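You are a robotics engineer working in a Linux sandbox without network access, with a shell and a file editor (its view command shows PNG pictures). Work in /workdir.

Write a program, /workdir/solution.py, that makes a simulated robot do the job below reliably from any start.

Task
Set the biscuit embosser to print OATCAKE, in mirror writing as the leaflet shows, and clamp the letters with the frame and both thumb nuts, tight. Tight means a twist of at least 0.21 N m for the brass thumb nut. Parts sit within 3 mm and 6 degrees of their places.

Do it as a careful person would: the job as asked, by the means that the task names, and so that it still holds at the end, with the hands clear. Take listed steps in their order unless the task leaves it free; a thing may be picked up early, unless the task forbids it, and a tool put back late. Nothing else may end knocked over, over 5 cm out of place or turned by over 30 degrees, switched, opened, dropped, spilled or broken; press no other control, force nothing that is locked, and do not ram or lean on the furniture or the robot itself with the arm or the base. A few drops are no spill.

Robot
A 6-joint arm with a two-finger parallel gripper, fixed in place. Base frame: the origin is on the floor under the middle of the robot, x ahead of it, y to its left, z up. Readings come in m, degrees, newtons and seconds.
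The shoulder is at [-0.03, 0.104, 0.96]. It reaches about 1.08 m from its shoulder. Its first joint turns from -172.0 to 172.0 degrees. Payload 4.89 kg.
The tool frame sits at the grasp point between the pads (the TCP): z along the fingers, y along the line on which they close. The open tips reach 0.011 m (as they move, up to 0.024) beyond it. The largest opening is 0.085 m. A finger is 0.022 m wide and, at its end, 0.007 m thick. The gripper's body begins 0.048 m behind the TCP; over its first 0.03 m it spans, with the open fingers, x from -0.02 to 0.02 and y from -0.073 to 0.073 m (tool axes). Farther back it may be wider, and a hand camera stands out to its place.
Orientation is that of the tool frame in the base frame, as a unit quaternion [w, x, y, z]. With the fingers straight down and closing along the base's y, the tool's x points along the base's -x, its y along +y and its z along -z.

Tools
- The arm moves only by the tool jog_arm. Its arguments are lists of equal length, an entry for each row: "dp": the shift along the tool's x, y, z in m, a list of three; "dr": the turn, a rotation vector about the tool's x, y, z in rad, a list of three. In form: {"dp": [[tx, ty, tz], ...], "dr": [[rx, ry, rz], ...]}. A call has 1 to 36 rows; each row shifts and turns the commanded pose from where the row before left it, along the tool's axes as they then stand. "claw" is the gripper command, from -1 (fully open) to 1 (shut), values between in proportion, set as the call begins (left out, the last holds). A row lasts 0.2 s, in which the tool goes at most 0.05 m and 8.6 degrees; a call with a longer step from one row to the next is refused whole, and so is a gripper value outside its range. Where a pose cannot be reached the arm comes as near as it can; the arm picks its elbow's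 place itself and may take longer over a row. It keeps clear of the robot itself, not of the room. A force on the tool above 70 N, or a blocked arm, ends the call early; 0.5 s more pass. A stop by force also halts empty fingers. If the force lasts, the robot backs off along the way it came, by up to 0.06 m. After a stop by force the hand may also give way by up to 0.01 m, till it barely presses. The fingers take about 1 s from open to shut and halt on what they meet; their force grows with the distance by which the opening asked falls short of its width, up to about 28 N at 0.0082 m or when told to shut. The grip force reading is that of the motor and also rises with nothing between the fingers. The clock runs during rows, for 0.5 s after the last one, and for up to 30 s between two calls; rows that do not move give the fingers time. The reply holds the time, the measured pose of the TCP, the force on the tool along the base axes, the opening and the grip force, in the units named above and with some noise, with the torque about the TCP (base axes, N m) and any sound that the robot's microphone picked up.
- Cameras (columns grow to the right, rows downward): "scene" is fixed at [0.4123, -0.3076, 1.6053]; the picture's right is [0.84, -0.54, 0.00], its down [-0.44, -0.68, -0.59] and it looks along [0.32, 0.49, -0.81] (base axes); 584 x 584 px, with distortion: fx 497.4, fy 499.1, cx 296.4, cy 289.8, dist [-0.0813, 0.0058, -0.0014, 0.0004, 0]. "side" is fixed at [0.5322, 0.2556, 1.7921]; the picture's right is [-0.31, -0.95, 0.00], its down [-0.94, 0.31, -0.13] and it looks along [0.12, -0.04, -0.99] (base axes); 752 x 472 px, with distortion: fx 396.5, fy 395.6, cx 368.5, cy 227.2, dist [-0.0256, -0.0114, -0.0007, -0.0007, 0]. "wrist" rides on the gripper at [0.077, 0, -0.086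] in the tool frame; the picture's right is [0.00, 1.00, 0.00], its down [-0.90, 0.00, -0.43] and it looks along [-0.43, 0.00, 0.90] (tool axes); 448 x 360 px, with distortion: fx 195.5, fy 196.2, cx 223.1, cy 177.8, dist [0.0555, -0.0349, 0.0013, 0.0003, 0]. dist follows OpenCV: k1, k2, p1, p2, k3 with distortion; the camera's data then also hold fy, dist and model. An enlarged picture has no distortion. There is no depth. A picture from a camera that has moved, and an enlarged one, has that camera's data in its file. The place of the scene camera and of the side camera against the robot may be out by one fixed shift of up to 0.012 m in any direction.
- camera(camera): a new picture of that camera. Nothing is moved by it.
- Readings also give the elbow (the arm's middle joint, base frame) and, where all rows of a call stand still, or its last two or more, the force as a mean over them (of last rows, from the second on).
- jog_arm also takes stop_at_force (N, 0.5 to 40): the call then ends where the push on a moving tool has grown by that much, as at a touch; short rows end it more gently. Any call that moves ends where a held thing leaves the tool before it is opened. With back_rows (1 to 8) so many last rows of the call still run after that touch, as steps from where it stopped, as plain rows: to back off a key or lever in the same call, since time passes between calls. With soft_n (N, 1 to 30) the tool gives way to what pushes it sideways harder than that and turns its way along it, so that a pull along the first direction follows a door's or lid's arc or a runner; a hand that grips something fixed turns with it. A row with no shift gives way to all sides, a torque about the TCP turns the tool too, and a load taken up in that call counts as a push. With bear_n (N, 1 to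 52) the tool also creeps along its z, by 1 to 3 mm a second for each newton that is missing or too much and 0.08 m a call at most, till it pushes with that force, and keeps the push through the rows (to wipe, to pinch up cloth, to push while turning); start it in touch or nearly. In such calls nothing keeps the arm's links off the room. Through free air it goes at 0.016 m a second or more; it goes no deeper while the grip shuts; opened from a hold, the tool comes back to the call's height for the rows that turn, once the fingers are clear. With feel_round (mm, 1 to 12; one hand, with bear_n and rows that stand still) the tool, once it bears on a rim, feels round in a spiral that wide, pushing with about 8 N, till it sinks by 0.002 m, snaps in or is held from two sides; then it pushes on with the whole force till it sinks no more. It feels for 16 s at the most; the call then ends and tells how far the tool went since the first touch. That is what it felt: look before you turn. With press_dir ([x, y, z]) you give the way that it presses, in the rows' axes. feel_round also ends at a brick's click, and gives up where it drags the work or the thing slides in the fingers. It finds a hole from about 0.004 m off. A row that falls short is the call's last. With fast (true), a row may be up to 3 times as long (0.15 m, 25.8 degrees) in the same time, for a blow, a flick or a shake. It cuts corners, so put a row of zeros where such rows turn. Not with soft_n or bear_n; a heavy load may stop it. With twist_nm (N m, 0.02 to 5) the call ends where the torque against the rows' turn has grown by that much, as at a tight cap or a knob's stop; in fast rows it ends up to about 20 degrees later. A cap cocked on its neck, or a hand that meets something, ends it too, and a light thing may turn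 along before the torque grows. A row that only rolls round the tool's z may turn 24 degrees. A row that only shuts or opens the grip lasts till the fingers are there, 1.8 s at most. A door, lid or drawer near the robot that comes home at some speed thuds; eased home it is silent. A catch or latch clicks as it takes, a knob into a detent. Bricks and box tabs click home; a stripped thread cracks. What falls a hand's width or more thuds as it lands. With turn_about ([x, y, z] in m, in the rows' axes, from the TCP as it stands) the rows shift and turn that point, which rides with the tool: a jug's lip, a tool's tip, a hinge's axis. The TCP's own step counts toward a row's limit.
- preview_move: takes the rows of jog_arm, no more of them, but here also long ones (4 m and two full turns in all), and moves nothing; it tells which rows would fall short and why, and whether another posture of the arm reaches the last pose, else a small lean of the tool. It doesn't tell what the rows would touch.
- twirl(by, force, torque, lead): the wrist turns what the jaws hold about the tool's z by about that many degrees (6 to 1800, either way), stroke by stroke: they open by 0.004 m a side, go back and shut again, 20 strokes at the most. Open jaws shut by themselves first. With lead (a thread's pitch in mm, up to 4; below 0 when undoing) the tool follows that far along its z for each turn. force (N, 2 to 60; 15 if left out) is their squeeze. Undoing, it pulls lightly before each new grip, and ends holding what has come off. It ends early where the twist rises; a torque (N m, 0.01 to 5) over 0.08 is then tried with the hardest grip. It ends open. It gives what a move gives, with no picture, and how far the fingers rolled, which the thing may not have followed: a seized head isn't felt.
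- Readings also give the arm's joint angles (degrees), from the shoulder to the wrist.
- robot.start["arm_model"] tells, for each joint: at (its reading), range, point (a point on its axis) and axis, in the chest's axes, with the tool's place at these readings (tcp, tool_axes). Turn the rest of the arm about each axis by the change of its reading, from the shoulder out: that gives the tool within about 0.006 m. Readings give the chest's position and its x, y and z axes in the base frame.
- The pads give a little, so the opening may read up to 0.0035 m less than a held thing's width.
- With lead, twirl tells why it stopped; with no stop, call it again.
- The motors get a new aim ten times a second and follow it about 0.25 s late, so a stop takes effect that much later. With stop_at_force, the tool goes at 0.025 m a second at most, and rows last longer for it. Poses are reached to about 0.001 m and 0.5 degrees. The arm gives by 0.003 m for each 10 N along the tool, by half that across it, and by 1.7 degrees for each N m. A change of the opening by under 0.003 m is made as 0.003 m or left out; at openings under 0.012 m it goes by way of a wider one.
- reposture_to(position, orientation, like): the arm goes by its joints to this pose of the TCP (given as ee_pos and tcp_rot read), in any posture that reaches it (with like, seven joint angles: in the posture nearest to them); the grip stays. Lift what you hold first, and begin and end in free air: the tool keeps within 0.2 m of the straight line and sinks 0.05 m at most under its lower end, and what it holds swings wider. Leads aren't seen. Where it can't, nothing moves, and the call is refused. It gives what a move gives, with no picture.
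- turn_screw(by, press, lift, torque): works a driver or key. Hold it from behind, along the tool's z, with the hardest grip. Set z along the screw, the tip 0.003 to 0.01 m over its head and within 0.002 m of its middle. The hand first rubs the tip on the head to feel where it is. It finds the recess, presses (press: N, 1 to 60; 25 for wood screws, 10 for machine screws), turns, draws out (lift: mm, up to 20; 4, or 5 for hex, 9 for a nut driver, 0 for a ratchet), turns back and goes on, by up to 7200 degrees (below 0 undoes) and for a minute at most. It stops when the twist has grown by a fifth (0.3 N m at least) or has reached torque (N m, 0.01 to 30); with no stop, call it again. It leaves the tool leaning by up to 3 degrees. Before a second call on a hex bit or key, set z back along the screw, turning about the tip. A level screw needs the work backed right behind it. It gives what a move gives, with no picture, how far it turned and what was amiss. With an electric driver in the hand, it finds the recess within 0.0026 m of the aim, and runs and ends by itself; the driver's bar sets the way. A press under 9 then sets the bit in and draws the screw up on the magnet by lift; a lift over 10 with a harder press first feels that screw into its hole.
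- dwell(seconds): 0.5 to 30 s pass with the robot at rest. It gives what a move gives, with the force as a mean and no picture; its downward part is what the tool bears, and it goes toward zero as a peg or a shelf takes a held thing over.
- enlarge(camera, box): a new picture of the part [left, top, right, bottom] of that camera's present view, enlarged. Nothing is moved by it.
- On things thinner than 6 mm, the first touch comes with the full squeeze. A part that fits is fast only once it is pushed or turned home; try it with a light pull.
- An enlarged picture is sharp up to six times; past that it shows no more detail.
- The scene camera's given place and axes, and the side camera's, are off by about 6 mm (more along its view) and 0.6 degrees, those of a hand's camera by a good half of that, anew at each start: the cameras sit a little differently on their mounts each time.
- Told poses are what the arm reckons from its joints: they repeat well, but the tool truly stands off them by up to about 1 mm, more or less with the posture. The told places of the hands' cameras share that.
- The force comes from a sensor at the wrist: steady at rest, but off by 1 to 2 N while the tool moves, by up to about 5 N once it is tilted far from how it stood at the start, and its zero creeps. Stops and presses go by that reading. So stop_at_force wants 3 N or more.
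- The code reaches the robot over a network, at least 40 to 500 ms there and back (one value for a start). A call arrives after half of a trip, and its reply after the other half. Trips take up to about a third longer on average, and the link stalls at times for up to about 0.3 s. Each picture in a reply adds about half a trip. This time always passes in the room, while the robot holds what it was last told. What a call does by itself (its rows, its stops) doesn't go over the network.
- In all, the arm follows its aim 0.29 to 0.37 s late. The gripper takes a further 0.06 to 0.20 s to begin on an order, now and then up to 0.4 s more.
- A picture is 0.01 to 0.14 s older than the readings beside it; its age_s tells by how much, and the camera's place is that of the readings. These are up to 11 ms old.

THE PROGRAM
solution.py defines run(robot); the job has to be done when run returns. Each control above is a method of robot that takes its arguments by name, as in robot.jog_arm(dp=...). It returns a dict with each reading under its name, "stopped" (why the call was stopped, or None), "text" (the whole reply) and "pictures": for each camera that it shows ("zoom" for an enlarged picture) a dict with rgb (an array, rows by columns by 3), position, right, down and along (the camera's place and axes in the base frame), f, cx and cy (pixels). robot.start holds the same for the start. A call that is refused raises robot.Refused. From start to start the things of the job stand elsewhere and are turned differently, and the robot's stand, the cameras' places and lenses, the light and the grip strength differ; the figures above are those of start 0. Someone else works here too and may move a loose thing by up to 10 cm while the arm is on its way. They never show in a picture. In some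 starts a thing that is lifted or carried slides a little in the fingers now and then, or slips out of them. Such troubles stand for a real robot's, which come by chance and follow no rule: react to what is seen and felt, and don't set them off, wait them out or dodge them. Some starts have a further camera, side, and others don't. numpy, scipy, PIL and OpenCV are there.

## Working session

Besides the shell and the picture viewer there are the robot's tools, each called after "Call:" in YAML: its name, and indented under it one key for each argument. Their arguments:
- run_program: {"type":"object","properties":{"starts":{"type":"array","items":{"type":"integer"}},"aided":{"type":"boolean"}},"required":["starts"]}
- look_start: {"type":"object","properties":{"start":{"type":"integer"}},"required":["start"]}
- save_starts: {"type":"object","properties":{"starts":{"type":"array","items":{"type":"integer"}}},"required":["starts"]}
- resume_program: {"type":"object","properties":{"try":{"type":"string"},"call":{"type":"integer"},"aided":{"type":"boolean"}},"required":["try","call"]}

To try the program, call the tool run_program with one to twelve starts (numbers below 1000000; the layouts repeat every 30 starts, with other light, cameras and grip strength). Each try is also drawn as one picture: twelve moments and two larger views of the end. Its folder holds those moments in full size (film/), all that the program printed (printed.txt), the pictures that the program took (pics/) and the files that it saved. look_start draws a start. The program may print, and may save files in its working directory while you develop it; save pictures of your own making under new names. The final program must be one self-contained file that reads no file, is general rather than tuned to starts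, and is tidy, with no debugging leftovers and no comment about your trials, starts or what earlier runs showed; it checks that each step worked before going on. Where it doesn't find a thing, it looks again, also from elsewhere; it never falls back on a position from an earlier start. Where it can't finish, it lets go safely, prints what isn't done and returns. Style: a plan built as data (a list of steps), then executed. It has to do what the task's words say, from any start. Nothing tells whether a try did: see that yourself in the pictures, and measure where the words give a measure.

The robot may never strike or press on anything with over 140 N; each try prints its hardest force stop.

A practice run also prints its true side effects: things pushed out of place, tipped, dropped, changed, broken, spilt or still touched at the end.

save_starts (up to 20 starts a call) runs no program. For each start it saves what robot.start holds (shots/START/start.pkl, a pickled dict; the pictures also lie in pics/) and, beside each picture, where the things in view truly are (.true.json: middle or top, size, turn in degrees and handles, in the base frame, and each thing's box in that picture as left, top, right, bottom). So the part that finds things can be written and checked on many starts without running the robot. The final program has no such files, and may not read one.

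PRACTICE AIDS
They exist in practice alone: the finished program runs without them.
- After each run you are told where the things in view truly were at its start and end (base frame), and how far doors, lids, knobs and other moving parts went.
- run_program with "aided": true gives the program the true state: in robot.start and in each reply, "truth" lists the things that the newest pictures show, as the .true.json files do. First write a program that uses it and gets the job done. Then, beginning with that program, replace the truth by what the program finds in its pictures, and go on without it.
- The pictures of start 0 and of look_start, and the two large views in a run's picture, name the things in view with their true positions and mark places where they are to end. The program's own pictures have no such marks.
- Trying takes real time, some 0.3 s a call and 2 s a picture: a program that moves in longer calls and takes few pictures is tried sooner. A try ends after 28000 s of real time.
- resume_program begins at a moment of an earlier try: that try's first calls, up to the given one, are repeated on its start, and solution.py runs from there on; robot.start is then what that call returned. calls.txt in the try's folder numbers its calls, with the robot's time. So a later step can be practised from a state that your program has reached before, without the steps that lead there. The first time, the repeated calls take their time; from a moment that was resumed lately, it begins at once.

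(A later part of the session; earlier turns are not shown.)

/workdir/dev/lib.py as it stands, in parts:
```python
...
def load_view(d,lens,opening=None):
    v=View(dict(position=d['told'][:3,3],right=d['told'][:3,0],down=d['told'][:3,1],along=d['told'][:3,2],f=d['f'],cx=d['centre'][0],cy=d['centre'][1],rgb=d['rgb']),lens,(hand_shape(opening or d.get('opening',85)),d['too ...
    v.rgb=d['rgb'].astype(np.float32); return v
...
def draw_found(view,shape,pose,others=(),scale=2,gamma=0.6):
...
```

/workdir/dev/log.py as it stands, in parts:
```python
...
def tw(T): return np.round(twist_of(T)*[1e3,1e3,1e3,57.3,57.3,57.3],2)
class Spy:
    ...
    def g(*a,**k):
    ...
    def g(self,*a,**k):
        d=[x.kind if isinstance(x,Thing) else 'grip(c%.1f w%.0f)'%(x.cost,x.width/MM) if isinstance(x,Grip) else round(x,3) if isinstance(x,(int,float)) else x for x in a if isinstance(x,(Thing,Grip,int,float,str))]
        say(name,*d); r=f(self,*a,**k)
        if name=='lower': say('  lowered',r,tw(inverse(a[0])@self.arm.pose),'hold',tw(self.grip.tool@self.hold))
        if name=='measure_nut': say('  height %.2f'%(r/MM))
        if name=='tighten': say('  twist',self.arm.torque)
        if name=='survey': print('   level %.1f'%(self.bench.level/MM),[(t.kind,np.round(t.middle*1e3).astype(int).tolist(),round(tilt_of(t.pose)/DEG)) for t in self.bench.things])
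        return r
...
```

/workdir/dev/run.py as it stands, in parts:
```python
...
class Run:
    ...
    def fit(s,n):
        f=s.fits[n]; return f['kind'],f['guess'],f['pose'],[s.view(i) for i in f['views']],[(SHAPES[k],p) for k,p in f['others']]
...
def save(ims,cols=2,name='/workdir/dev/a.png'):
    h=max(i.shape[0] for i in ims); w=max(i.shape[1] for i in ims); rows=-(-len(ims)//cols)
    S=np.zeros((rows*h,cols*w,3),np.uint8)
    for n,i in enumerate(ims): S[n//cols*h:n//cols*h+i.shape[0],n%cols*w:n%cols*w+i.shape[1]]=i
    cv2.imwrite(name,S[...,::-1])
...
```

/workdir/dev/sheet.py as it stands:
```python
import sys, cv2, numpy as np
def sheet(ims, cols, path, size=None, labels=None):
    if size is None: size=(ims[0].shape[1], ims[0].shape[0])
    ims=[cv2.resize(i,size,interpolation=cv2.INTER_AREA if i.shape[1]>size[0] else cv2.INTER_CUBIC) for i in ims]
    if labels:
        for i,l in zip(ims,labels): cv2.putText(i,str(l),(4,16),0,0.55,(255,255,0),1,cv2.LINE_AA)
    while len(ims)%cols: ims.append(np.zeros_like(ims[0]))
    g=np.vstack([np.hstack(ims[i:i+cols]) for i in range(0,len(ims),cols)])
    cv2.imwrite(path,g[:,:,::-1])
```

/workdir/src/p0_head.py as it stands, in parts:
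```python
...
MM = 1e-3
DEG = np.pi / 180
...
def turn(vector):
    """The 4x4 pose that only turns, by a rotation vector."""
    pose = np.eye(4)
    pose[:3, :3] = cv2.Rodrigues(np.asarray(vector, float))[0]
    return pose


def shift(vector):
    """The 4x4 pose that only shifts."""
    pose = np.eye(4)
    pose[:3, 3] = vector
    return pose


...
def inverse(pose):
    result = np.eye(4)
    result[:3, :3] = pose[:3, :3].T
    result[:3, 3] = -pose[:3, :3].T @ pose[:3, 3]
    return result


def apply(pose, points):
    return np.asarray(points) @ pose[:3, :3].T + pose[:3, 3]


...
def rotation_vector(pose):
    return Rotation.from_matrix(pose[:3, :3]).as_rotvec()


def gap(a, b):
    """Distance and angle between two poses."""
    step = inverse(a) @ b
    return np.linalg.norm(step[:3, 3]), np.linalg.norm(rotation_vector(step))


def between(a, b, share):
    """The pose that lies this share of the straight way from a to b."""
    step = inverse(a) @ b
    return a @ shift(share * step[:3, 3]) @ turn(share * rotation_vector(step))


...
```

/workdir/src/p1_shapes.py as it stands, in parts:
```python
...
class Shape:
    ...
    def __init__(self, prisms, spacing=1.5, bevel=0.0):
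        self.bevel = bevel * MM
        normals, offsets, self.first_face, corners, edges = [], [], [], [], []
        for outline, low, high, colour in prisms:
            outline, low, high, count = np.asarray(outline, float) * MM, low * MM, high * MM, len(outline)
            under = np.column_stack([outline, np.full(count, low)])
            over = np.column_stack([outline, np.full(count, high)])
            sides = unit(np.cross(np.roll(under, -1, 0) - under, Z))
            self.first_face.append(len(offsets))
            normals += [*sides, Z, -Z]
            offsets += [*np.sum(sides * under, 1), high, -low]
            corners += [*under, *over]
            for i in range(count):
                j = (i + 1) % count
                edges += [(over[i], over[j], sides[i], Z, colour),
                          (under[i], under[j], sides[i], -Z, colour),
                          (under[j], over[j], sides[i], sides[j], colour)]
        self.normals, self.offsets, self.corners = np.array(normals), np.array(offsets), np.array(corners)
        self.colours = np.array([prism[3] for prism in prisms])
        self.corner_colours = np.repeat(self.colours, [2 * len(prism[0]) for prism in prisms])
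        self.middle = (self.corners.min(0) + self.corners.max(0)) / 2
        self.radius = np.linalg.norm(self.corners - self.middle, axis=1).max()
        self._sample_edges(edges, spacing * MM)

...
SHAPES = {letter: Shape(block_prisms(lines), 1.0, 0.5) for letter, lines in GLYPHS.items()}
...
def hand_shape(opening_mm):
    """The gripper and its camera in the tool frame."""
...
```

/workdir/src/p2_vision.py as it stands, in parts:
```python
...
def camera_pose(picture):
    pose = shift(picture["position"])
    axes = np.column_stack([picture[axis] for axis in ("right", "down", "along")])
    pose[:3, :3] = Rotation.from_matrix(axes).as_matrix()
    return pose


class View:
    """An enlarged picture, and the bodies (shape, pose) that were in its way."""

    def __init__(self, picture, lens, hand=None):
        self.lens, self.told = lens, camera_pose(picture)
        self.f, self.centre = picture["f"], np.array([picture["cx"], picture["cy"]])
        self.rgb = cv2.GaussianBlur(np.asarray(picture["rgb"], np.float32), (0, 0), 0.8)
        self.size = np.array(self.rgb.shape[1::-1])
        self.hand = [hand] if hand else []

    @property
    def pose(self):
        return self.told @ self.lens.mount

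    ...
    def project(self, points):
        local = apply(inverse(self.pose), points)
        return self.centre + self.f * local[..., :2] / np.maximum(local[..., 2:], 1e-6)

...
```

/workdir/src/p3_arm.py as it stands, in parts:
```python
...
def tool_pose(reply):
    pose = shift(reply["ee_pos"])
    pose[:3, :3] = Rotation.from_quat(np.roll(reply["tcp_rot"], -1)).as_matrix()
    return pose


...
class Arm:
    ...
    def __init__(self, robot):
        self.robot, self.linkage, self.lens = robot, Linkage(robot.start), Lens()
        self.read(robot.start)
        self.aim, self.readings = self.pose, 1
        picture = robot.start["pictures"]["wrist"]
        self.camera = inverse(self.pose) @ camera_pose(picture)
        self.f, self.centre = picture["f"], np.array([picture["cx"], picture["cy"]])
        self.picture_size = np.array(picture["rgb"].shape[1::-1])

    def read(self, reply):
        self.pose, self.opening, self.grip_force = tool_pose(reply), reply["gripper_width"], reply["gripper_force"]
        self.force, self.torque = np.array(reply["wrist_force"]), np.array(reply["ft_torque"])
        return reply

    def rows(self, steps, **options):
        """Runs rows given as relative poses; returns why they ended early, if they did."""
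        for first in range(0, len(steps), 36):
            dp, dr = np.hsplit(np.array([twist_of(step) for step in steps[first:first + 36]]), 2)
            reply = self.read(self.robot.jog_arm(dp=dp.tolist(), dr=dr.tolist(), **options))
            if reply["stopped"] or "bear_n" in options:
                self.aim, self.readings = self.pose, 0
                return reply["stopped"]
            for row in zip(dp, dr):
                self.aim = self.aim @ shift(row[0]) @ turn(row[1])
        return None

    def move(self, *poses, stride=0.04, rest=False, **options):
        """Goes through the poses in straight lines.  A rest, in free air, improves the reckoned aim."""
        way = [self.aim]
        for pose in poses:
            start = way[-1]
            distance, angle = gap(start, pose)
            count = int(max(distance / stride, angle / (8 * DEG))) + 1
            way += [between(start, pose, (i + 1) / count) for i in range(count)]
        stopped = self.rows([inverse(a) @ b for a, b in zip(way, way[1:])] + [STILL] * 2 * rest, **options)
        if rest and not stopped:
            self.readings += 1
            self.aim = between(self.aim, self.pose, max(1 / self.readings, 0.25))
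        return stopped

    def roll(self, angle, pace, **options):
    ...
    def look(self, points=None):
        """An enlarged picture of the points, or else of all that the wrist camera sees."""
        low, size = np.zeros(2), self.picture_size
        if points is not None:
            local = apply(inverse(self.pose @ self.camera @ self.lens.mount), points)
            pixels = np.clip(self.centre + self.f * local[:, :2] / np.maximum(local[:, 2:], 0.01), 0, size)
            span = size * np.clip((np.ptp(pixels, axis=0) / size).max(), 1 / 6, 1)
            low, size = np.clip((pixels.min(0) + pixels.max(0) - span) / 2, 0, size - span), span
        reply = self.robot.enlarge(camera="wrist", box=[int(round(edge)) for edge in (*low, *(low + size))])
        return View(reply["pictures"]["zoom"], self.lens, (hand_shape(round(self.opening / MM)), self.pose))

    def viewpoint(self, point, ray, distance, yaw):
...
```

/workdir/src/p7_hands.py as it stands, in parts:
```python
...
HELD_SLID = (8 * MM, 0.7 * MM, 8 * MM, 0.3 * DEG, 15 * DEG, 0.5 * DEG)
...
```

Call:
run_program:
  starts: [37]

```text
start 37: the program ran to its end; ended at 171 s after 91 calls; force stops 0; side effects: none; picture: runs/017_start37/film.png
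truly, at the start (base frame, m): embosser bed middle [0.844, 0.179, 0.774], turned 73.0 degrees; letter o block middle [0.958, 0.172, 0.766], turned 127.0 degrees; letter a block middle [0.977, -0.084, 0.766], turned 100.0 degrees; letter t block middle [0.807, 0.408, 0.765], turned 80.0 degrees; letter c block middle [0.964, -0.019, 0.766], turned 119.0 degrees; letter a block middle [0.63, -0.002, 0.756], turned 52.0 degrees; letter k block middle [0.634, 0.466, 0.751], turned -125.0 degrees; letter e block middle [0.956, -0.143, 0.766], turned 107.0 degrees; clamp frame middle [0.725, 0.2, 0.767], turned -90.0 degrees; brass thumb nut middle [0.695, 0.535, 0.758], turned -147.0 degrees; brass thumb nut middle [0.773, -0.09, 0.758], turned -19.0 degrees; letter l block middle [0.815, 0.0, 0.766], turned -81.0 degrees; blue prep board middle [0.835, 0.2, 0.752], turned -90.0 degrees
truly, at the end (base frame, m): embosser bed middle [0.844, 0.179, 0.774], turned 73.0 degrees; letter o block middle [0.958, 0.172, 0.766], turned 127.0 degrees; letter a block middle [0.977, -0.084, 0.766], turned 100.0 degrees; letter t block middle [0.806, 0.408, 0.765], turned 79.0 degrees; letter c block middle [0.963, -0.02, 0.766], turned 119.0 degrees; letter a block middle [0.63, -0.002, 0.756], turned 52.0 degrees; letter k block middle [0.634, 0.466, 0.751], turned -125.0 degrees; letter e block middle [0.876, -0.102, 0.766], turned 105.0 degrees; clamp frame middle [0.725, 0.2, 0.767], turned -90.0 degrees; brass thumb nut middle [0.695, 0.535, 0.758], turned -147.0 degrees; brass thumb nut middle [0.773, -0.09, 0.758], turned -19.0 degrees; letter l block middle [0.815, 0.0, 0.766], turned -81.0 degrees; blue prep board middle [0.835, 0.2, 0.752], turned -90.0 degrees; embosser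 leaflet middle [1.11, 0.212, 0.873], turned -90.0 degrees; counter bell middle [1.31, -0.23, 0.902], turned 90.0 degrees; counter bell button middle [1.31, -0.23, 0.933], slid to -0.0 (shut 0.0, open 0.004)
truly, parts that move: ticket lever turns from 0 (shut) to 55 (open) degrees: -0 at the start, -0 to -0 on the way, -0 at the end; counter bell button slides from 0 (shut) to 4 (open) mm: -0 at the start, -0 to -0 on the way, -0 at the end
[805.3 406.5 785.7] aim err [ 0.35  1.13  0.38  0.07 -0.09 -0.33] cam [ 1.55 -0.4  -0.28  0.08 -0.02  0.  ]
  MEAS closed block [805.3  406.93 749.06] d [-1.18  0.29 -0.  ] 0.87 tool [805.3 406.5 786.1] aim err [ 0.35  1.13 -0.02  0.07 -0.09 -0.33] cam [ 1.55 -0.53 -0.01  0.08 -0.02  0.01]
  MEAS up block [805.54 407.05 761.29] d [-1.13  0.51 -0.06] 0.89 tool [805.5 406.4 798.4] aim err [ 0.41  0.91 -0.32  0.07 -0.09 -0.33] cam [ 1.47 -0.42  0.05  0.08 -0.   -0.  ]
  MEAS up2 block [805.59 406.9  800.68] d [-1.18  0.06  0.12] 0.88 tool [805.6 406.7 837.6] aim err [ 0.07  0.65  0.36  0.06 -0.07 -0.25] cam [ 1.5  -0.71 -0.31  0.09 -0.02  0.02]
  MEAS back block [805.98 407.12 749.06] d [-0.49  0.49  0.  ] 0.89 tool [805.8 406.5 786. ] aim err [ 0.26  0.64  0.08  0.07 -0.09  0.25] cam [ 1.3  -0.3  -0.23  0.09  0.02 -0.06]
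  MEAS after block [805.62 406.95 749.06] d [-0.86  0.31  0.  ] 0.93 tool [805.7 406.5 832.5] aim err [ 0.21  0.55 -0.19  0.06 -0.07  0.18] cam [ 1.34 -0.21  0.03  0.1   0.03 -0.04]
C yaw -61.25984582959024
  MEAS hover block [963.44 -20.92 749.06] d [-0.03 -0.68  0.  ] 0.92 tool [963.1 -20.3 831.5] aim err [ 0.09 -0.26 -0.12 -0.15  0.09 -0.06] cam [ 0.04  1.26  0.71 -0.05  0.11  0.02]
  MEAS approach block [963.49 -20.8  749.06] d [0.05 0.12 0.  ] 0.90 tool [963.2 -20.4 821.2] aim err [ 0.43  0.04 -0.09 -0.15  0.09  0.11] cam [ 0.23  1.27  0.82 -0.03  0.11  0.04]
  MEAS down block [963.48 -20.93 749.06] d [ 0.04 -0.01  0.  ] 0.89 tool [963.3 -20.4 786.1] aim err [ 0.52  0.14 -0.02 -0.2   0.12  0.14] cam [-0.07  1.05  0.61 -0.03  0.09  0.02]
  MEAS closed block [962.52 -21.52 749.06] d [-0.92 -0.6   0.  ] 0.86 tool [963.4 -20.4 786.4] aim err [ 0.47  0.22 -0.32 -0.2   0.12  0.14] cam [-0.16  0.97  0.68 -0.03  0.1   0.03]
  MEAS up block [962.65 -21.55 760.61] d [-0.69 -0.62  0.05] 0.88 tool [963.3 -20.4 797.9] aim err [ 0.52  0.14  0.18 -0.2   0.12  0.14] cam [ 0.    1.17  1.   -0.03  0.08  0.04]
  MEAS up2 block [962.9  -21.59 800.42] d [-0.4  -0.57  0.06] 0.84 tool [963.4 -20.4 837.7] aim err [0.36 0.17 0.28 0.04 0.07 0.11] cam [ 0.43  1.32  0.72  0.01 -0.   -0.  ]
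  MEAS back block [962.72 -21.77 749.06] d [-0.72 -0.84  0.  ] 0.83 tool [963.5 -20.5 786.5] aim err [ 0.34  0.26 -0.42  0.06  0.1   0.14] cam [ 0.08  1.1   0.72 -0.02  0.01  0.  ]
  MEAS after block [962.67 -21.63 749.06] d [-0.77 -0.71  0.  ] 0.91 tool [963.1 -20.5 832.5] aim err [ 0.4  -0.07 -0.19  0.04  0.07  0.11] cam [0.29 1.27 0.91 0.01 0.02 0.  ]
#91 t170 v44 END cpu 10
```

```bash
cd /workdir/dev; grep -v "^ *fit\|identify" ../runs/017_start37/printed.txt | cut -c1-200 | head -20; cat > k2.py <<'EOF'
from run import *
R=Run('017_start37')
for c in R.D['calls'][40:46]: print({k:v for k,v in c.items() if k!='kw'})
for s in (37,6,35,14):
    R=Run(f'016_start{s}'); V=R.D['views']
    A=np.vstack([np.hstack([v['told'][:3,:3],np.eye(3)]) for v in V]); y=np.concatenate([v['told'][:3,3]-v['tool'][:3,3] for v in V])
    x=np.linalg.lstsq(A,y,rcond=None)[0]; r=(y-A@x).reshape(-1,3)
    print(s,'m',np.round(x[:3]*1e3,2),'b',np.round(x[3:]*1e3,2),'res',np.round(r.std(0)*1e3,2),np.round(abs(r).max(0)*1e3,2), 'in tool',np.round(V[0]['tool'][:3,:3].T@V[0]['told'][:3,:3]@x[:3]*1e3,2))
    rot=np.array([tw(inverse(v['tool'])@v['told'])[3:] for v in V]); print('   rot std',rot.std(0))
EOF
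python3 k2.py
```

```text
#0 t0 v0 survey
#32 t63 v16 inspect 1
   level 749.1 [('frame', [724, 199, 767], 0), ('bed', [843, 177, 773], 0), ('R', [905, 468, 765], 0), ('O', [958, 171, 765], 0), ('A', [629, -3, 755], 0), ('E', [955, -144, 765], 0), ('T', [806, 406,
E yaw -73.38398154564825
  MEAS hover block [ 953.22 -145.29  749.06] d [-2.13 -1.06 -0.  ] 0.00 tool [ 956.1 -144.   829.6] aim err [ 0.    0.59  1.3   0.1   0.14 -0.16] cam [ 0.64  1.16  0.99 -0.03  0.09 -0.09]
  MEAS approach block [ 954.56 -144.43  749.06] d [1.33 0.86 0.  ] 0.00 tool [ 953.4 -144.4  819.6] aim err [0.6  0.32 1.11 0.1  0.14 0.13] cam [ 0.46  1.57  0.74 -0.02  0.1  -0.08]
  MEAS down block [ 959.89 -152.23  749.06] d [ 6.66 -6.94  0.  ] 0.07 tool [ 953.4 -144.2  784.8] aim err [0.99 0.49 1.28 0.14 0.18 0.17] cam [ 0.3   1.93  0.35 -0.01  0.06 -0.09]
  MEAS closed block [ 954.88 -142.81  749.06] d [ 1.65  2.48 -0.  ] 0.05 tool [ 953.7 -144.3  785. ] aim err [0.8  0.74 1.08 0.14 0.18 0.17] cam [ 0.08  1.88  0.55 -0.01  0.16 -0.05]
  MEAS up block [ 953.13 -144.95  761.14] d [-0.1   0.44 -0.02] 0.01 tool [ 953.7 -144.4  797.1] aim err [0.71 0.72 0.98 0.14 0.18 0.17] cam [ 0.34  1.5   1.04 -0.    0.19 -0.04]
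  MEAS up2 block [ 953.02 -145.33  801.17] d [-0.1  -0.04  0.02] 0.01 tool [ 953.6 -144.3  837.1] aim err [0.62 0.49 0.73 0.1  0.14 0.13] cam [ 0.25  1.93  0.8  -0.01  0.17 -0.05]
  MEAS back block [ 954.81 -142.9   749.06] d [1.59 2.39 0.  ] 0.05 tool [ 953.4 -144.2  785.7] aim err [0.99 0.49 0.38 0.14 0.18 0.17] cam [ 0.21  1.73  0.7  -0.01  0.18 -0.04]
  MEAS after block [ 954.34 -145.33  749.06] d [ 1.12 -0.04  0.  ] 0.00 tool [ 953.9 -144.4  831.5] aim err [0.49 0.68 0.56 0.1  0.14 0.13] cam [ 0.08  1.38  0.87 -0.01  0.17 -0.05]
T yaw 79.4751127779554
  MEAS hover block [806.47 406.64 749.06] d [0.06 0.33 0.  ] 0.93 tool [805.2 406.7 831.4] aim err [-0.12  0.94 -0.05  0.05 -0.07  0.02] cam [ 1.34 -0.63 -0.28  0.09  0.01 -0.04]
  MEAS approach block [806.63 406.3  749.06] d [ 0.16 -0.34 -0.  ] 0.94 tool [805.4 406.5 821.2] aim err [ 0.24  0.77 -0.09  0.06 -0.07 -0.25] cam [ 1.34 -0.63  0.06  0.09 -0.02  0.01]
  MEAS down block [806.56 406.77 749.06] d [0.09 0.13 0.  ] 0.88 tool [805.3 406.5 785.7] aim err [ 0.35  1.13  0.38  0.07 -0.09 -0.33] cam [ 1.55 -0.4  -0.28  0.08 -0.02  0.  ]
  MEAS closed block [805.3  406.93 749.06] d [-1.18  0.29 -0.  ] 0.87 tool [805.3 406.5 786.1] aim err [ 0.35  1.13 -0.02  0.07 -0.09 -0.33] cam [ 1.55 -0.53 -0.01  0.08 -0.02  0.01]
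  MEAS up block [805.54 407.05 761.29] d [-1.13  0.51 -0.06] 0.89 tool [805.5 406.4 798.4] aim err [ 0.41  0.91 -0.32  0.07 -0.09 -0.33] cam [ 1.47 -0.42  0.05  0.08 -0.   -0.  ]
  MEAS up2 block [805.59 406.9  800.68] d [-1.18  0.06  0.12] 0.88 tool [805.6 406.7 837.6] aim err [ 0.07  0.65  0.36  0.06 -0.07 -0.25] cam [ 1.5  -0.71 -0.31  0.09 -0.02  0.02]
  MEAS back block [805.98 407.12 749.06] d [-0.49  0.49  0.  ] 0.89 tool [805.8 406.5 786. ] aim err [ 0.26  0.64  0.08  0.07 -0.09  0.25] cam [ 1.3  -0.3  -0.23  0.09  0.02 -0.06]
{'name': 'jog_arm', 't': 95.3, 'ee_pos': [0.9561, -0.144, 0.8296], 'tcp_rot': [-0.002, 0.596, 0.803, 0.0], 'wrist_force': [0.2, 1.3, 0.6], 'ft_torque': [-0.2, 0.02, 0.03], 'gripper_width': 0.0419, 'gripper_force': 0.2, 'stopped': None, 'text': "t: 95.3\nee_pos: [0.9561, -0.144, 0.8296]\ntcp_rot: [-0.002, 0.596, 0.803, 0.0]\nwrist_force: [0.2, 1.3, 0.6]\nmean force: [-0.2, 1.06, 0.93]\nft_torque: [-0.2, 0.02, 0.03]\ngripper_width: 0.0419\ngripper_force: 0.2\njoint angles: [-17.6, 73.2, 0.0, 18.4, 91.4, 90.0, 55.5]\nelbow: [0.45, -0.1161, 1.0828]\njoints allow a turn about the tool's z of: [120.0, -230.0]\nchest position: [0.0002, 0.0001, 0.96]\nchest axes: [[1.0, 0.0, -0.0001], [0.0, 1.0, 0.0], [0.0001, 0.0, 1.0]]", 'joint angles': [-17.6, 73.2, 0.0, 18.4, 91.4, 90.0, 55.5]}
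{'name': 'enlarge', 't': None, 'ee_pos': None, 'tcp_rot': None, 'wrist_force': None, 'ft_torque': None, 'gripper_width': None, 'gripper_force': None, 'stopped': None, 'text': '4.24 times; it has an f, cx and cy of its own', 'joint angles': None}
{'name': 'jog_arm', 't': 97.5, 'ee_pos': [0.9534, -0.1444, 0.8196], 'tcp_rot': [-0.002, 0.596, 0.803, 0.0], 'wrist_force': [0.0, 0.8, 0.9], 'ft_torque': [-0.12, 0.01, 0.04], 'gripper_width': 0.0419, 'gripper_force': 0.1, 'stopped': None, 'text': "t: 97.5\nee_pos: [0.9534, -0.1444, 0.8196]\ntcp_rot: [-0.002, 0.596, 0.803, 0.0]\nwrist_force: [0.0, 0.8, 0.9]\nmean force: [-0.03, 0.68, 0.66]\nft_torque: [-0.12, 0.01, 0.04]\ngripper_width: 0.0419\ngripper_force: 0.1\njoint angles: [-17.7, 72.4, 0.0, 21.5, 93.6, 89.9, 55.4]\nelbow: [0.4479, -0.1169, 1.0892]\njoints allow a turn about the tool's z of: [120.0, -230.0]\nchest position: [0.0002, 0.0001, 0.96]\nchest axes: [[1.0, 0.0, 0.0], [0.0, 1.0, 0.0], [0.0, 0.0, 1.0]]", 'joint angles': [-17.7, 72.4, 0.0, 21.5, 93.6, 89.9, 55.4]}
{'name': 'enlarge', 't': None, 'ee_pos': None, 'tcp_rot': None, 'wrist_force': None, 'ft_torque': None, 'gripper_width': None, 'gripper_force': None, 'stopped': None, 'text': '4.09 times; it has an f, cx and cy of its own', 'joint angles': None}
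{'name': 'jog_arm', 't': 100.5, 'ee_pos': [0.9534, -0.1442, 0.7848], 'tcp_rot': [-0.002, 0.596, 0.803, 0.0], 'wrist_force': [-0.2, 0.0, 0.5], 'ft_torque': [0.0, -0.02, 0.03], 'gripper_width': 0.0419, 'gripper_force': 0.1, 'stopped': None, 'text': "t: 100.5\nee_pos: [0.9534, -0.1442, 0.7848]\ntcp_rot: [-0.002, 0.596, 0.803, 0.0]\nwrist_force: [-0.2, 0.0, 0.5]\nft_torque: [0.0, -0.02, 0.03]\ngripper_width: 0.0419\ngripper_force: 0.1\njoint angles: [-17.7, 73.6, 0.0, 24.1, 97.4, 89.9, 55.4]\nelbow: [0.451, -0.1172, 1.0801]\njoints allow a turn about the tool's z of: [120.0, -230.0]\nchest position: [0.0002, 0.0001, 0.96]\nchest axes: [[1.0, 0.0, 0.0], [0.0, 1.0, 0.0], [0.0, 0.0, 1.0]]", 'joint angles': [-17.7, 73.6, 0.0, 24.1, 97.4, 89.9, 55.4]}
{'name': 'enlarge', 't': None, 'ee_pos': None, 'tcp_rot': None, 'wrist_force': None, 'ft_torque': None, 'gripper_width': None, 'gripper_force': None, 'stopped': None, 'text': '3.49 times; it has an f, cx and cy of its own', 'joint angles': None}
37 m [ 1.1000e-01 -3.2290e+01 -1.1084e+02] b [-0.41 -1.22 -0.75] res [0.17 0.2  0.16] [0.46 0.69 0.46] in tool [ 7.680e+01 -6.000e-02 -8.619e+01]
   rot std [0.0714946  0.06526827 0.06182335]
6 m [ 5.0000e-02 -3.2220e+01 -1.1086e+02] b [ 0.03  0.95 -0.67] res [0.16 0.17 0.21] [0.53 0.6  0.72] in tool [ 7.692e+01 -8.000e-02 -8.608e+01]
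   rot std [0.10653435 0.10528027 0.06490307]
35 m [-5.0000e-02 -3.2300e+01 -1.1071e+02] b [ 1.36 -0.14 -0.78] res [0.15 0.19 0.17] [0.56 0.5  0.41] in tool [ 76.67   0.1  -86.15]
   rot std [0.05248759 0.0526306  0.08138392]
14 m [-9.0000e-02 -3.2270e+01 -1.1082e+02] b [ 0.86  1.06 -0.82] res [0.15 0.16 0.16] [0.45 0.55 0.64] in tool [ 7.679e+01 -2.000e-02 -8.617e+01]
   rot std [0.06260768 0.05633659 0.04445863]
```

```bash
cd /workdir/dev; cat > k3.py <<'EOF'
from run import *
import sys
R=Run(sys.argv[1]); cmd=None
for n,c in enumerate(R.D['calls']):
    if c['name']!='jog_arm': continue
    P=tool_pose(c)
    if cmd is None or c['stopped'] or 'bear_n' in c['kw']: cmd=P; print(n+1,'reset'); continue
    before=cmd
    for a,b in zip(c['kw']['dp'],c['kw']['dr']): cmd=cmd@shift(a)@turn(b)
    if int(sys.argv[2])<=n+1<=int(sys.argv[3]): print(n+1,'rows',len(c['kw']['dp']),'move',np.round((cmd[:3,3]-before[:3,3])*1e3).astype(int),'err base',np.round((P[:3,3]-cmd[:3,3])*1e3,2),'rot',np.round(rotation_vector(P@inverse(cmd))/DEG,2),c['joint angles'])
EOF
python3 k3.py 017_start37 1 100
```

```text
1 reset
3 rows 17 move [  73    3 -390] err base [0.3  0.   0.46] rot [-0.21 -0.18  0.06] [-7.1, 33.8, 0.0, 88.5, 115.5, 75.8, -116.2]
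5 rows 16 move [ 48 -10  95] err base [0.5  0.27 0.46] rot [ 0.01 -0.15  0.18] [-2.1, 36.4, 0.0, 67.7, 97.2, 91.2, -10.3]
7 rows 9 move [-69 -10 -89] err base [ 0.89 -0.38  1.08] rot [-0.05 -0.07  0.35] [-7.7, 28.8, 0.0, 122.5, 190.3, 79.7, -12.5]
9 rows 11 move [ 94  13 -34] err base [0.34 0.52 0.54] rot [0.24 0.27 0.33] [-1.2, 54.1, 0.0, 53.3, 87.3, 93.0, -9.0]
11 rows 17 move [-66 -29  28] err base [ 0.84 -0.32  0.93] rot [ 0.02 -0.35  0.04] [0.8, 34.8, 0.0, 88.7, 123.0, 106.0, 93.0]
13 rows 15 move [ -44 -256  174] err base [ 1.53 -0.98  0.52] rot [-0.05  0.02  0.19] [-26.3, 24.6, 0.0, 74.7, 93.4, 94.6, -25.9]
15 rows 9 move [ -1 241   0] err base [ 0.94 -0.12  0.63] rot [-0.02  0.03  0.22] [-6.6, 21.4, 0.0, 78.8, 93.1, 90.3, -6.9]
17 rows 9 move [  3 241  -1] err base [-0.09  0.05  1.4 ] rot [ 0.    0.08 -0.03] [13.4, 30.6, 0.0, 65.3, 88.9, 86.0, 12.7]
19 rows 8 move [-25 218  -1] err base [-1.42 -0.5   1.21] rot [0.18 0.07 0.09] [28.5, 39.7, 0.0, 53.2, 95.1, 80.8, 26.7]
21 rows 7 move [167 -36 -15] err base [-0.57  0.33  1.27] rot [0.03 0.08 0.27] [21.0, 50.1, 0.0, 42.9, 111.3, 79.1, 18.9]
23 rows 8 move [  24 -206   14] err base [-0.6   0.29  0.44] rot [0.07 0.17 0.18] [8.5, 43.7, 0.0, 48.3, 100.8, 83.9, 7.2]
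25 rows 8 move [  31 -220    5] err base [ 0.32 -0.15  0.13] rot [0.25 0.05 0.23] [-5.6, 47.7, 0.0, 38.0, 87.0, 88.6, -6.0]
27 rows 9 move [   2 -231    0] err base [ 1.65  0.35 -0.28] rot [0.14 0.21 0.15] [-20.2, 52.1, 0.0, 30.2, 84.2, 92.4, -19.8]
29 rows 14 move [ -15  416 -146] err base [-0.43  1.05  1.04] rot [0.18 0.01 0.33] [4.1, 50.8, 0.0, 55.7, 110.6, 77.5, -71.8]
31 rows 20 move [ -32 -132    0] err base [0.57 0.12 0.16] rot [0.22 0.04 0.21] [1.6, 42.8, 0.0, 71.4, 122.3, 100.3, 52.0]
33 rows 13 move [-205  357   -6] err base [-1.32 -0.65  0.95] rot [-0.14  0.11  0.53] [36.0, 53.6, 0.0, 48.6, 80.7, 111.8, 136.7]
35 rows 15 move [-28 -19   0] err base [-1.1  -1.    1.59] rot [-0.11  0.12  0.27] [35.3, 32.7, 0.0, 99.4, 155.1, 109.6, 38.0]
37 rows 15 move [ 20 -27   0] err base [-1.05 -0.22  1.47] rot [-0.24  0.1   0.19] [16.5, 30.4, 0.0, 100.1, 143.3, 62.8, -63.5]
39 rows 15 move [28 19  0] err base [-2.07 -0.46  0.82] rot [-0.19 -0.04  0.32] [21.8, 53.6, 0.0, 47.2, 73.9, 76.3, -154.8]
41 rows 36 move [ 304 -587  -53] err base [ 2.25  1.25 -0.04] rot [0.06 0.24 0.49] [-17.6, 73.2, 0.0, 18.4, 91.4, 90.0, 55.5]
43 rows 3 move [ -2  -1 -10] err base [ 1.85  1.94 -0.2 ] rot [0.1  0.29 0.16] [-17.7, 72.4, 0.0, 21.5, 93.6, 89.9, 55.4]
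45 rows 7 move [  0   0 -35] err base [ 1.8   2.36 -0.37] rot [0.13 0.34 0.12] [-17.7, 73.6, 0.0, 24.1, 97.4, 89.9, 55.4]
47 rows 1 move [0 0 0] err base [ 2.1   2.26 -0.17] rot [0.13 0.34 0.12] [-17.7, 73.5, 0.0, 24.2, 97.6, 89.9, 55.4]
49 rows 4 move [ 0  0 12] err base [ 2.13  2.16 -0.07] rot [0.13 0.34 0.12] [-17.7, 73.1, 0.0, 23.4, 96.3, 89.9, 55.4]
51 rows 4 move [ 0  0 40] err base [ 2.14  2.27 -0.07] rot [0.13 0.34 0.12] [-17.7, 72.0, 0.0, 19.7, 91.5, 89.9, 55.4]
53 rows 11 move [  0   0 -52] err base [1.86 2.64 0.28] rot [0.16 0.38 0.08] [-17.7, 73.5, 0.0, 24.2, 97.5, 89.9, 55.4]
55 rows 1 move [0 0 0] err base [1.96 2.64 0.58] rot [0.16 0.38 0.08] [-17.7, 73.5, 0.0, 24.2, 97.5, 89.9, 55.4]
56 rows 5 move [ 0  0 46] err base [ 2.52  2.41 -0.09] rot [0.16 0.38 0.08] [-17.7, 72.1, 0.0, 20.3, 92.3, 89.9, 55.4]
58 rows 25 move [-145  552   -2] err base [-1.18  1.62  1.75] rot [0.14 0.16 0.18] [19.5, 58.3, 0.0, 48.1, 106.5, 90.0, -60.0]
60 rows 3 move [  0   0 -10] err base [-1.39  1.2   1.83] rot [0.15 0.13 0.53] [19.5, 58.8, 0.0, 48.6, 107.6, 90.0, -60.4]
62 rows 8 move [  0   0 -35] err base [-1.88  1.23  1.36] rot [0.17 0.11 0.61] [19.5, 60.9, 0.0, 49.9, 111.0, 90.0, -60.5]
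64 rows 1 move [0 0 0] err base [-1.88  1.23  1.76] rot [0.17 0.11 0.61] [19.5, 60.9, 0.0, 49.9, 111.0, 90.0, -60.5]
66 rows 4 move [ 0  0 12] err base [-1.64  1.11  2.06] rot [0.17 0.11 0.61] [19.5, 60.1, 0.0, 49.5, 109.8, 90.0, -60.4]
68 rows 5 move [ 0  0 40] err base [-1.4   1.34  1.26] rot [0.17 0.11 0.61] [19.5, 58.0, 0.0, 47.7, 105.8, 90.0, -60.4]
70 rows 11 move [  0   0 -52] err base [-1.57  1.26  1.54] rot [0.19 0.09 0.12] [19.5, 60.9, 0.0, 49.8, 110.9, 90.0, -60.0]
72 rows 1 move [0 0 0] err base [-1.57  1.26  1.54] rot [0.19 0.09 0.12] [19.5, 60.9, 0.0, 49.8, 110.9, 90.0, -60.0]
73 rows 5 move [ 0  0 46] err base [-1.53  1.17  1.87] rot [0.19 0.09 0.12] [19.5, 58.3, 0.0, 47.9, 106.3, 90.0, -60.0]
75 rows 23 move [ 155 -428    0] err base [0.93 2.04 0.41] rot [0.33 0.04 0.38] [-9.9, 70.9, 0.0, 22.9, 93.9, 89.8, 51.3]
77 rows 3 move [  0  -1 -10] err base [0.94 2.64 0.4 ] rot [0.38 0.01 0.18] [-9.9, 71.2, 0.0, 23.8, 95.1, 89.8, 50.8]
79 rows 8 move [  0   0 -35] err base [0.92 2.91 0.33] rot [ 0.43 -0.02  0.14] [-9.9, 72.5, 0.0, 26.3, 98.9, 89.8, 50.8]
81 rows 1 move [0 0 0] err base [1.02 2.91 0.63] rot [ 0.43 -0.02  0.14] [-9.9, 72.5, 0.0, 26.4, 98.9, 89.8, 50.8]
83 rows 4 move [ 0  0 12] err base [0.94 2.86 0.13] rot [ 0.43 -0.02  0.14] [-9.9, 72.0, 0.0, 25.6, 97.7, 89.8, 50.8]
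85 rows 4 move [ 0  0 40] err base [ 1.11  2.7  -0.07] rot [0.29 0.2  0.14] [-9.8, 71.4, 0.0, 20.9, 92.1, 90.0, 50.9]
87 rows 11 move [  0   0 -52] err base [1.09 2.95 0.64] rot [0.31 0.22 0.11] [-9.8, 72.9, 0.0, 25.3, 98.1, 90.0, 50.9]
89 rows 1 move [0 0 0] err base [0.99 2.95 0.74] rot [0.31 0.22 0.11] [-9.8, 72.9, 0.0, 25.3, 98.1, 90.0, 50.9]
90 rows 5 move [ 0  0 46] err base [0.79 2.75 0.47] rot [0.31 0.22 0.11] [-9.8, 71.3, 0.0, 21.8, 93.0, 90.0, 50.9]
```

```bash
cd /workdir/dev; cat > k4.py <<'EOF'
from run import *
for s in (37,6,35,14):
    R=Run(f'016_start{s}'); V=R.D['views']
    c0=inverse(V[0]['tool'])@V[0]['told']
    y=np.concatenate([rotation_vector(v['told']@inverse(v['tool']@c0)) for v in V])
    A=np.vstack([np.hstack([v['tool'][:3,:3],np.eye(3)]) for v in V])
    x=np.linalg.lstsq(A,y,rcond=None)[0]; r=(y-A@x).reshape(-1,3)
    print(s,'m',np.round(x[:3]/DEG,3),'w',np.round(x[3:]/DEG,3),'res',np.round(r.std(0)/DEG,3))
print(V[5]['told'])
EOF
python3 k4.py; cat ../runs/017_start37/pics/$(ls ../runs/017_start37/pics | grep json | tail -1) | head -c 900
```

```text
37 m [ 0.022 -0.033  0.072] w [-0.059 -0.009  0.027] res [0.042 0.048 0.063]
6 m [-0.002  0.092  0.074] w [-0.072 -0.107  0.015] res [0.044 0.045 0.049]
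35 m [-0.038 -0.085 -0.077] w [ 0.001  0.004 -0.053] res [0.038 0.049 0.083]
14 m [ 0.059 -0.015 -0.137] w [ 0.027 -0.019 -0.075] res [0.045 0.045 0.046]
[[ 9.98384615e-01  4.27963768e-02  3.73715260e-02  7.32400000e-01]
 [ 5.68166219e-02 -7.49931984e-01 -6.59070475e-01  2.40100000e-01]
 [-1.79725741e-04  6.60129146e-01 -7.51152101e-01  9.13000000e-01]
 [ 0.00000000e+00  0.00000000e+00  0.00000000e+00  1.00000000e+00]]
{"position": [0.9253, 0.0453, 0.9179], "right": [0.8716, 0.4903, -0.002], "down": [0.4436, -0.7867, 0.4294], "along": [0.2089, -0.3751, -0.9032], "f": 766.6, "cx": 228.3, "cy": 178.5, "age_s": 0.042}
```

```bash
cd /workdir; cp -r src /tmp/src_016; python3 - <<'EOF'
import re
def sub(f,a,b,n=1):
    s=open(f).read(); assert s.count(a)>=1,(f,a); s=s.replace(a,b) if n==0 else s.replace(a,b,n); open(f,'w').write(s)
# shapes
sub('src/p1_shapes.py',"        self.bevel = bevel * MM\n","        self.prisms, self.bevel = prisms, bevel * MM\n")
# view
sub('src/p2_vision.py','''    """An enlarged picture, and the bodies (shape, pose) that were in its way."""

    def __init__(self, picture, lens, hand=None):
        self.lens, self.told = lens, camera_pose(picture)
''','''    """An enlarged picture, its camera's reckoned pose, and the hand (shape, pose) that was in its way."""

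    def __init__(self, picture, told, lens, hand):
        self.told, self.lens, self.hand = told, lens, [hand]
''')
sub('src/p2_vision.py',"        self.hand = [hand] if hand else []\n","")
# arm
sub('src/p3_arm.py',"        self.aim, self.readings = self.pose, 1\n","        self.aim = self.pose\n")
sub('src/p3_arm.py',"                self.aim, self.readings = self.pose, 0\n","                self.aim = self.pose\n")
sub('src/p3_arm.py','''"""Goes through the poses in straight lines.  A rest, in free air, improves the reckoned aim."""''','''"""Goes through the poses in straight lines.  After a rest, in free air, the next move starts afresh."""''')
sub('src/p3_arm.py','''            self.readings += 1
            self.aim = between(self.aim, self.pose, max(1 / self.readings, 0.25))
        return stopped
''','''            self.aim = self.pose
        return stopped

    def settle(self, pose):
        """Goes to a pose in free air and corrects what the arm's play leaves over."""
        for _ in range(3):
            self.move(pose, rest=True)
            distance, angle = gap(self.pose, pose)
            if distance < 0.35 * MM and angle < 0.2 * DEG:
                return
''')
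sub('src/p3_arm.py','''        reply = self.robot.enlarge(camera="wrist", box=[int(round(edge)) for edge in (*low, *(low + size))])
        return View(reply["pictures"]["zoom"], self.lens, (hand_shape(round(self.opening / MM)), self.pose))
''','''        edges = [int(round(edge)) for edge in (*low, *(low + size))]
        picture = self.robot.enlarge(camera="wrist", box=edges)["pictures"]["zoom"]
        # The picture's own place may be out by a shift; the TCP's is the one that the fingers go by.
        told = camera_pose(picture)
        told[:3, 3] = self.pose[:3, 3] - told[:3, :3] @ inverse(self.camera)[:3, 3]
        return View(picture, told, self.lens, (hand_shape(round(self.opening / MM)), self.pose))
''')
sub('dev/lib.py',"""    v=View(dict(position=d['told'][:3,3],right=d['told'][:3,0],down=d['told'][:3,1],along=d['told'][:3,2],f=d['f'],cx=d['centre'][0],cy=d['centre'][1],rgb=d['rgb']),lens,""","""    v=View(dict(f=d['f'],cx=d['centre'][0],cy=d['centre'][1],rgb=d['rgb']),d['told'],lens,""")
EOF
cat > dev/k5.py <<'EOF'
from run import *
import time
for name,n in (('016_start37',16),('016_start14',35),('016_start6',31),('016_start37',10),('016_start35',10),('016_start37',76),('016_start37',81)):
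    R=Run(name); k,g,p,V,O=R.fit(n); print(name,k,tw(inverse(g)@p),R.fits[n]['score'])
    t=time.time(); res=[]
    for x,z,a in product((-6,0,6),(0,-6),(0,-10,10)):
        start=g@shift(np.array([x,0,z+20])*MM)@turn(Y*a*DEG)@shift(-Z*0.02)
        q,s=fit(SHAPES[k],start,V,(),HELD_SLID,(4,2,1,0.6)); res.append((s,(x,z,a),tw(inverse(g)@q)))
    for r in sorted(res,key=lambda r:-r[0])[:7]: print('   %.2f'%r[0],*r[1:])
    print('   time',time.time()-t)
EOF
cd dev; python3 k5.py
```

```text
016_start37 A [ 0.98  0.26  0.33  0.01  0.32 -0.04] 0.19228398846354186
   0.87 (6, 0, 0) [ 2.16 -0.2   1.95 -0.01  0.27  0.07]
   0.87 (6, 0, 10) [ 2.17 -0.2   1.93 -0.01  0.29  0.07]
   0.87 (6, -6, -10) [ 2.16 -0.2   1.94 -0.01  0.27  0.07]
   0.69 (0, 0, 10) [-1.9   0.21  4.97 -0.01  3.27 -0.13]
   0.68 (0, 0, -10) [-1.88  0.19  4.97  0.02  3.24 -0.09]
   0.66 (6, -6, 10) [-1.83  0.19  4.84 -0.01  3.35 -0.12]
   0.66 (0, 0, 0) [-1.89  0.2   4.97  0.01  3.26 -0.12]
   time 0.5405561923980713
016_start14 E [ 0.91  0.35 -2.14 -0.    0.17  0.03] 0.6011533925156572
   0.91 (6, 0, 0) [-1.12  0.38 -4.54  0.05  0.73  0.16]
   0.91 (6, 0, -10) [-1.12  0.37 -4.55  0.04  0.72  0.16]
   0.91 (6, 0, 10) [-1.12  0.38 -4.53  0.05  0.74  0.15]
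   0.90 (0, 0, -10) [-1.12  0.37 -4.55  0.04  0.72  0.16]
   0.90 (0, 0, 10) [-1.13  0.38 -4.54  0.05  0.75  0.15]
   0.89 (0, 0, 0) [-1.13  0.38 -4.54  0.05  0.74  0.15]
   0.88 (0, -6, 10) [-1.14  0.38 -4.57  0.05  0.73  0.14]
   time 0.6256661415100098
016_start6 E [-0.83 -0.04 -2.36  0.07 -0.58 -0.18] 0.6617951586994936
   0.78 (-6, 0, 10) [ 0.65 -0.21 -5.24 -0.21  0.51 -0.11]
   0.78 (-6, 0, 0) [ 0.65 -0.2  -5.23 -0.2   0.49 -0.12]
   0.77 (0, 0, 0) [ 0.67 -0.21 -5.26 -0.21  0.5  -0.12]
   0.77 (0, 0, 10) [ 0.66 -0.21 -5.24 -0.21  0.51 -0.1 ]
   0.77 (-6, 0, -10) [ 0.66 -0.21 -5.24 -0.2   0.48 -0.14]
   0.76 (0, -6, -10) [ 0.7  -0.22 -5.3  -0.22  0.52 -0.14]
   0.76 (0, -6, 0) [ 0.7  -0.22 -5.31 -0.22  0.53 -0.13]
   time 0.6081857681274414
016_start37 T [ 2.89 -0.32  0.25  0.21 -0.22 -0.09] 0.8374557763490401
   0.82 (0, 0, -10) [-1.36 -0.78  4.24 -0.01  1.46  0.11]
   0.82 (0, 0, 0) [-1.37 -0.79  4.26 -0.    1.46  0.13]
   0.82 (0, 0, 10) [-1.37 -0.78  4.25  0.    1.47  0.13]
   0.81 (6, -6, -10) [-1.34 -0.76  4.21  0.02  1.48  0.1 ]
   0.81 (6, -6, 0) [-1.34 -0.76  4.21  0.02  1.48  0.1 ]
   0.81 (6, 0, 10) [-1.36 -0.77  4.24  0.02  1.47  0.12]
   0.81 (6, -6, 10) [-1.35 -0.76  4.21  0.03  1.49  0.11]
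   time 0.5147340297698975
016_start35 T [-0.67  1.35  0.78 -0.05 -0.16 -0.07] 0.8931173102427881
   0.94 (0, 0, 0) [-1.07  1.43  1.71  0.05 -0.93 -0.14]
   0.94 (0, 0, -10) [-1.07  1.44  1.72  0.05 -0.93 -0.14]
   0.94 (0, 0, 10) [-1.07  1.43  1.71  0.04 -0.92 -0.15]
   0.94 (0, -6, 0) [-1.07  1.44  1.7   0.05 -0.92 -0.14]
   0.94 (0, -6, 10) [-1.07  1.43  1.7   0.04 -0.91 -0.15]
   0.94 (6, -6, 0) [-1.06  1.44  1.7   0.05 -0.92 -0.14]
   0.94 (6, -6, 10) [-1.06  1.44  1.69  0.04 -0.92 -0.15]
   time 0.5004830360412598
016_start37 frame [ 0.73  0.04  0.86 -0.27  0.2  -0.09] 0.9120098988268182
   0.94 (-6, 0, -10) [ 0.74  0.05  0.97 -0.28  0.28 -0.1 ]
   0.94 (0, -6, 0) [ 0.74  0.05  0.96 -0.28  0.28 -0.1 ]
   0.93 (0, 0, 0) [ 1.53  0.05  0.81 -0.24  0.14 -0.1 ]
   0.93 (6, 0, 10) [ 1.53  0.05  0.81 -0.25  0.14 -0.1 ]
   0.93 (6, 0, 0) [ 1.53  0.05  0.81 -0.24  0.14 -0.1 ]
   0.93 (0, 0, -10) [ 1.53  0.05  0.81 -0.23  0.14 -0.1 ]
   0.93 (6, 0, -10) [ 1.53  0.05  0.8  -0.23  0.13 -0.09]
   time 1.2531883716583252
016_start37 nut [ 1.560e+00 -4.000e-01  3.600e-01  2.000e-02 -8.000e-02  2.207e+01] 0.9930395386722655
   0.96 (0, 0, -10) [ 1.47 -0.35  0.68  0.04 -0.52 -0.14]
   0.96 (6, 0, -10) [ 1.52 -0.36  0.64  0.04 -0.56 -0.14]
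   0.95 (0, 0, 10) [ 1.39 -0.35  0.73  0.02 -0.37 -0.14]
   0.95 (0, 0, 0) [ 1.43 -0.35  0.71  0.03 -0.43 -0.14]
   0.95 (6, 0, 10) [ 1.42 -0.35  0.71  0.02 -0.41 -0.15]
   0.95 (6, 0, 0) [ 1.47 -0.36  0.68  0.03 -0.49 -0.14]
   0.95 (6, -6, 0) [ 1.5  -0.36  0.65  0.03 -0.52 -0.15]
   time 0.41857361793518066
```

```bash
cd /workdir/dev; cat > k6.py <<'EOF'
from run import *
ims=[]
for name,n,offs in (('016_start37',10,[(2.89,-0.32,0.25,0.21,-0.22,-0.09),(-1.36,-0.78,4.24,-0.01,1.46,0.11)]),('016_start37',16,[(2.16,-0.2,1.95,-0.01,0.27,0.07)]),('016_start35',10,[(-1.07,1.43,1.71,0.05,-0.93,-0.14)])):
    R=Run(name); k,g,p,V,O=R.fit(n)
    for o in offs:
        q=g@shift(np.array(o[:3])*MM)@turn(np.array(o[3:])*DEG)
        im=draw_found(V[0],SHAPES[k],q,(),3); c=(V[0].project(apply(q,[0,0,0.018]))*3).astype(int)
        ims.append(im[max(0,c[1]-330):c[1]+330,max(0,c[0]-350):c[0]+350])
save(ims)
EOF
python3 k6.py
```

```text
(no output)
```

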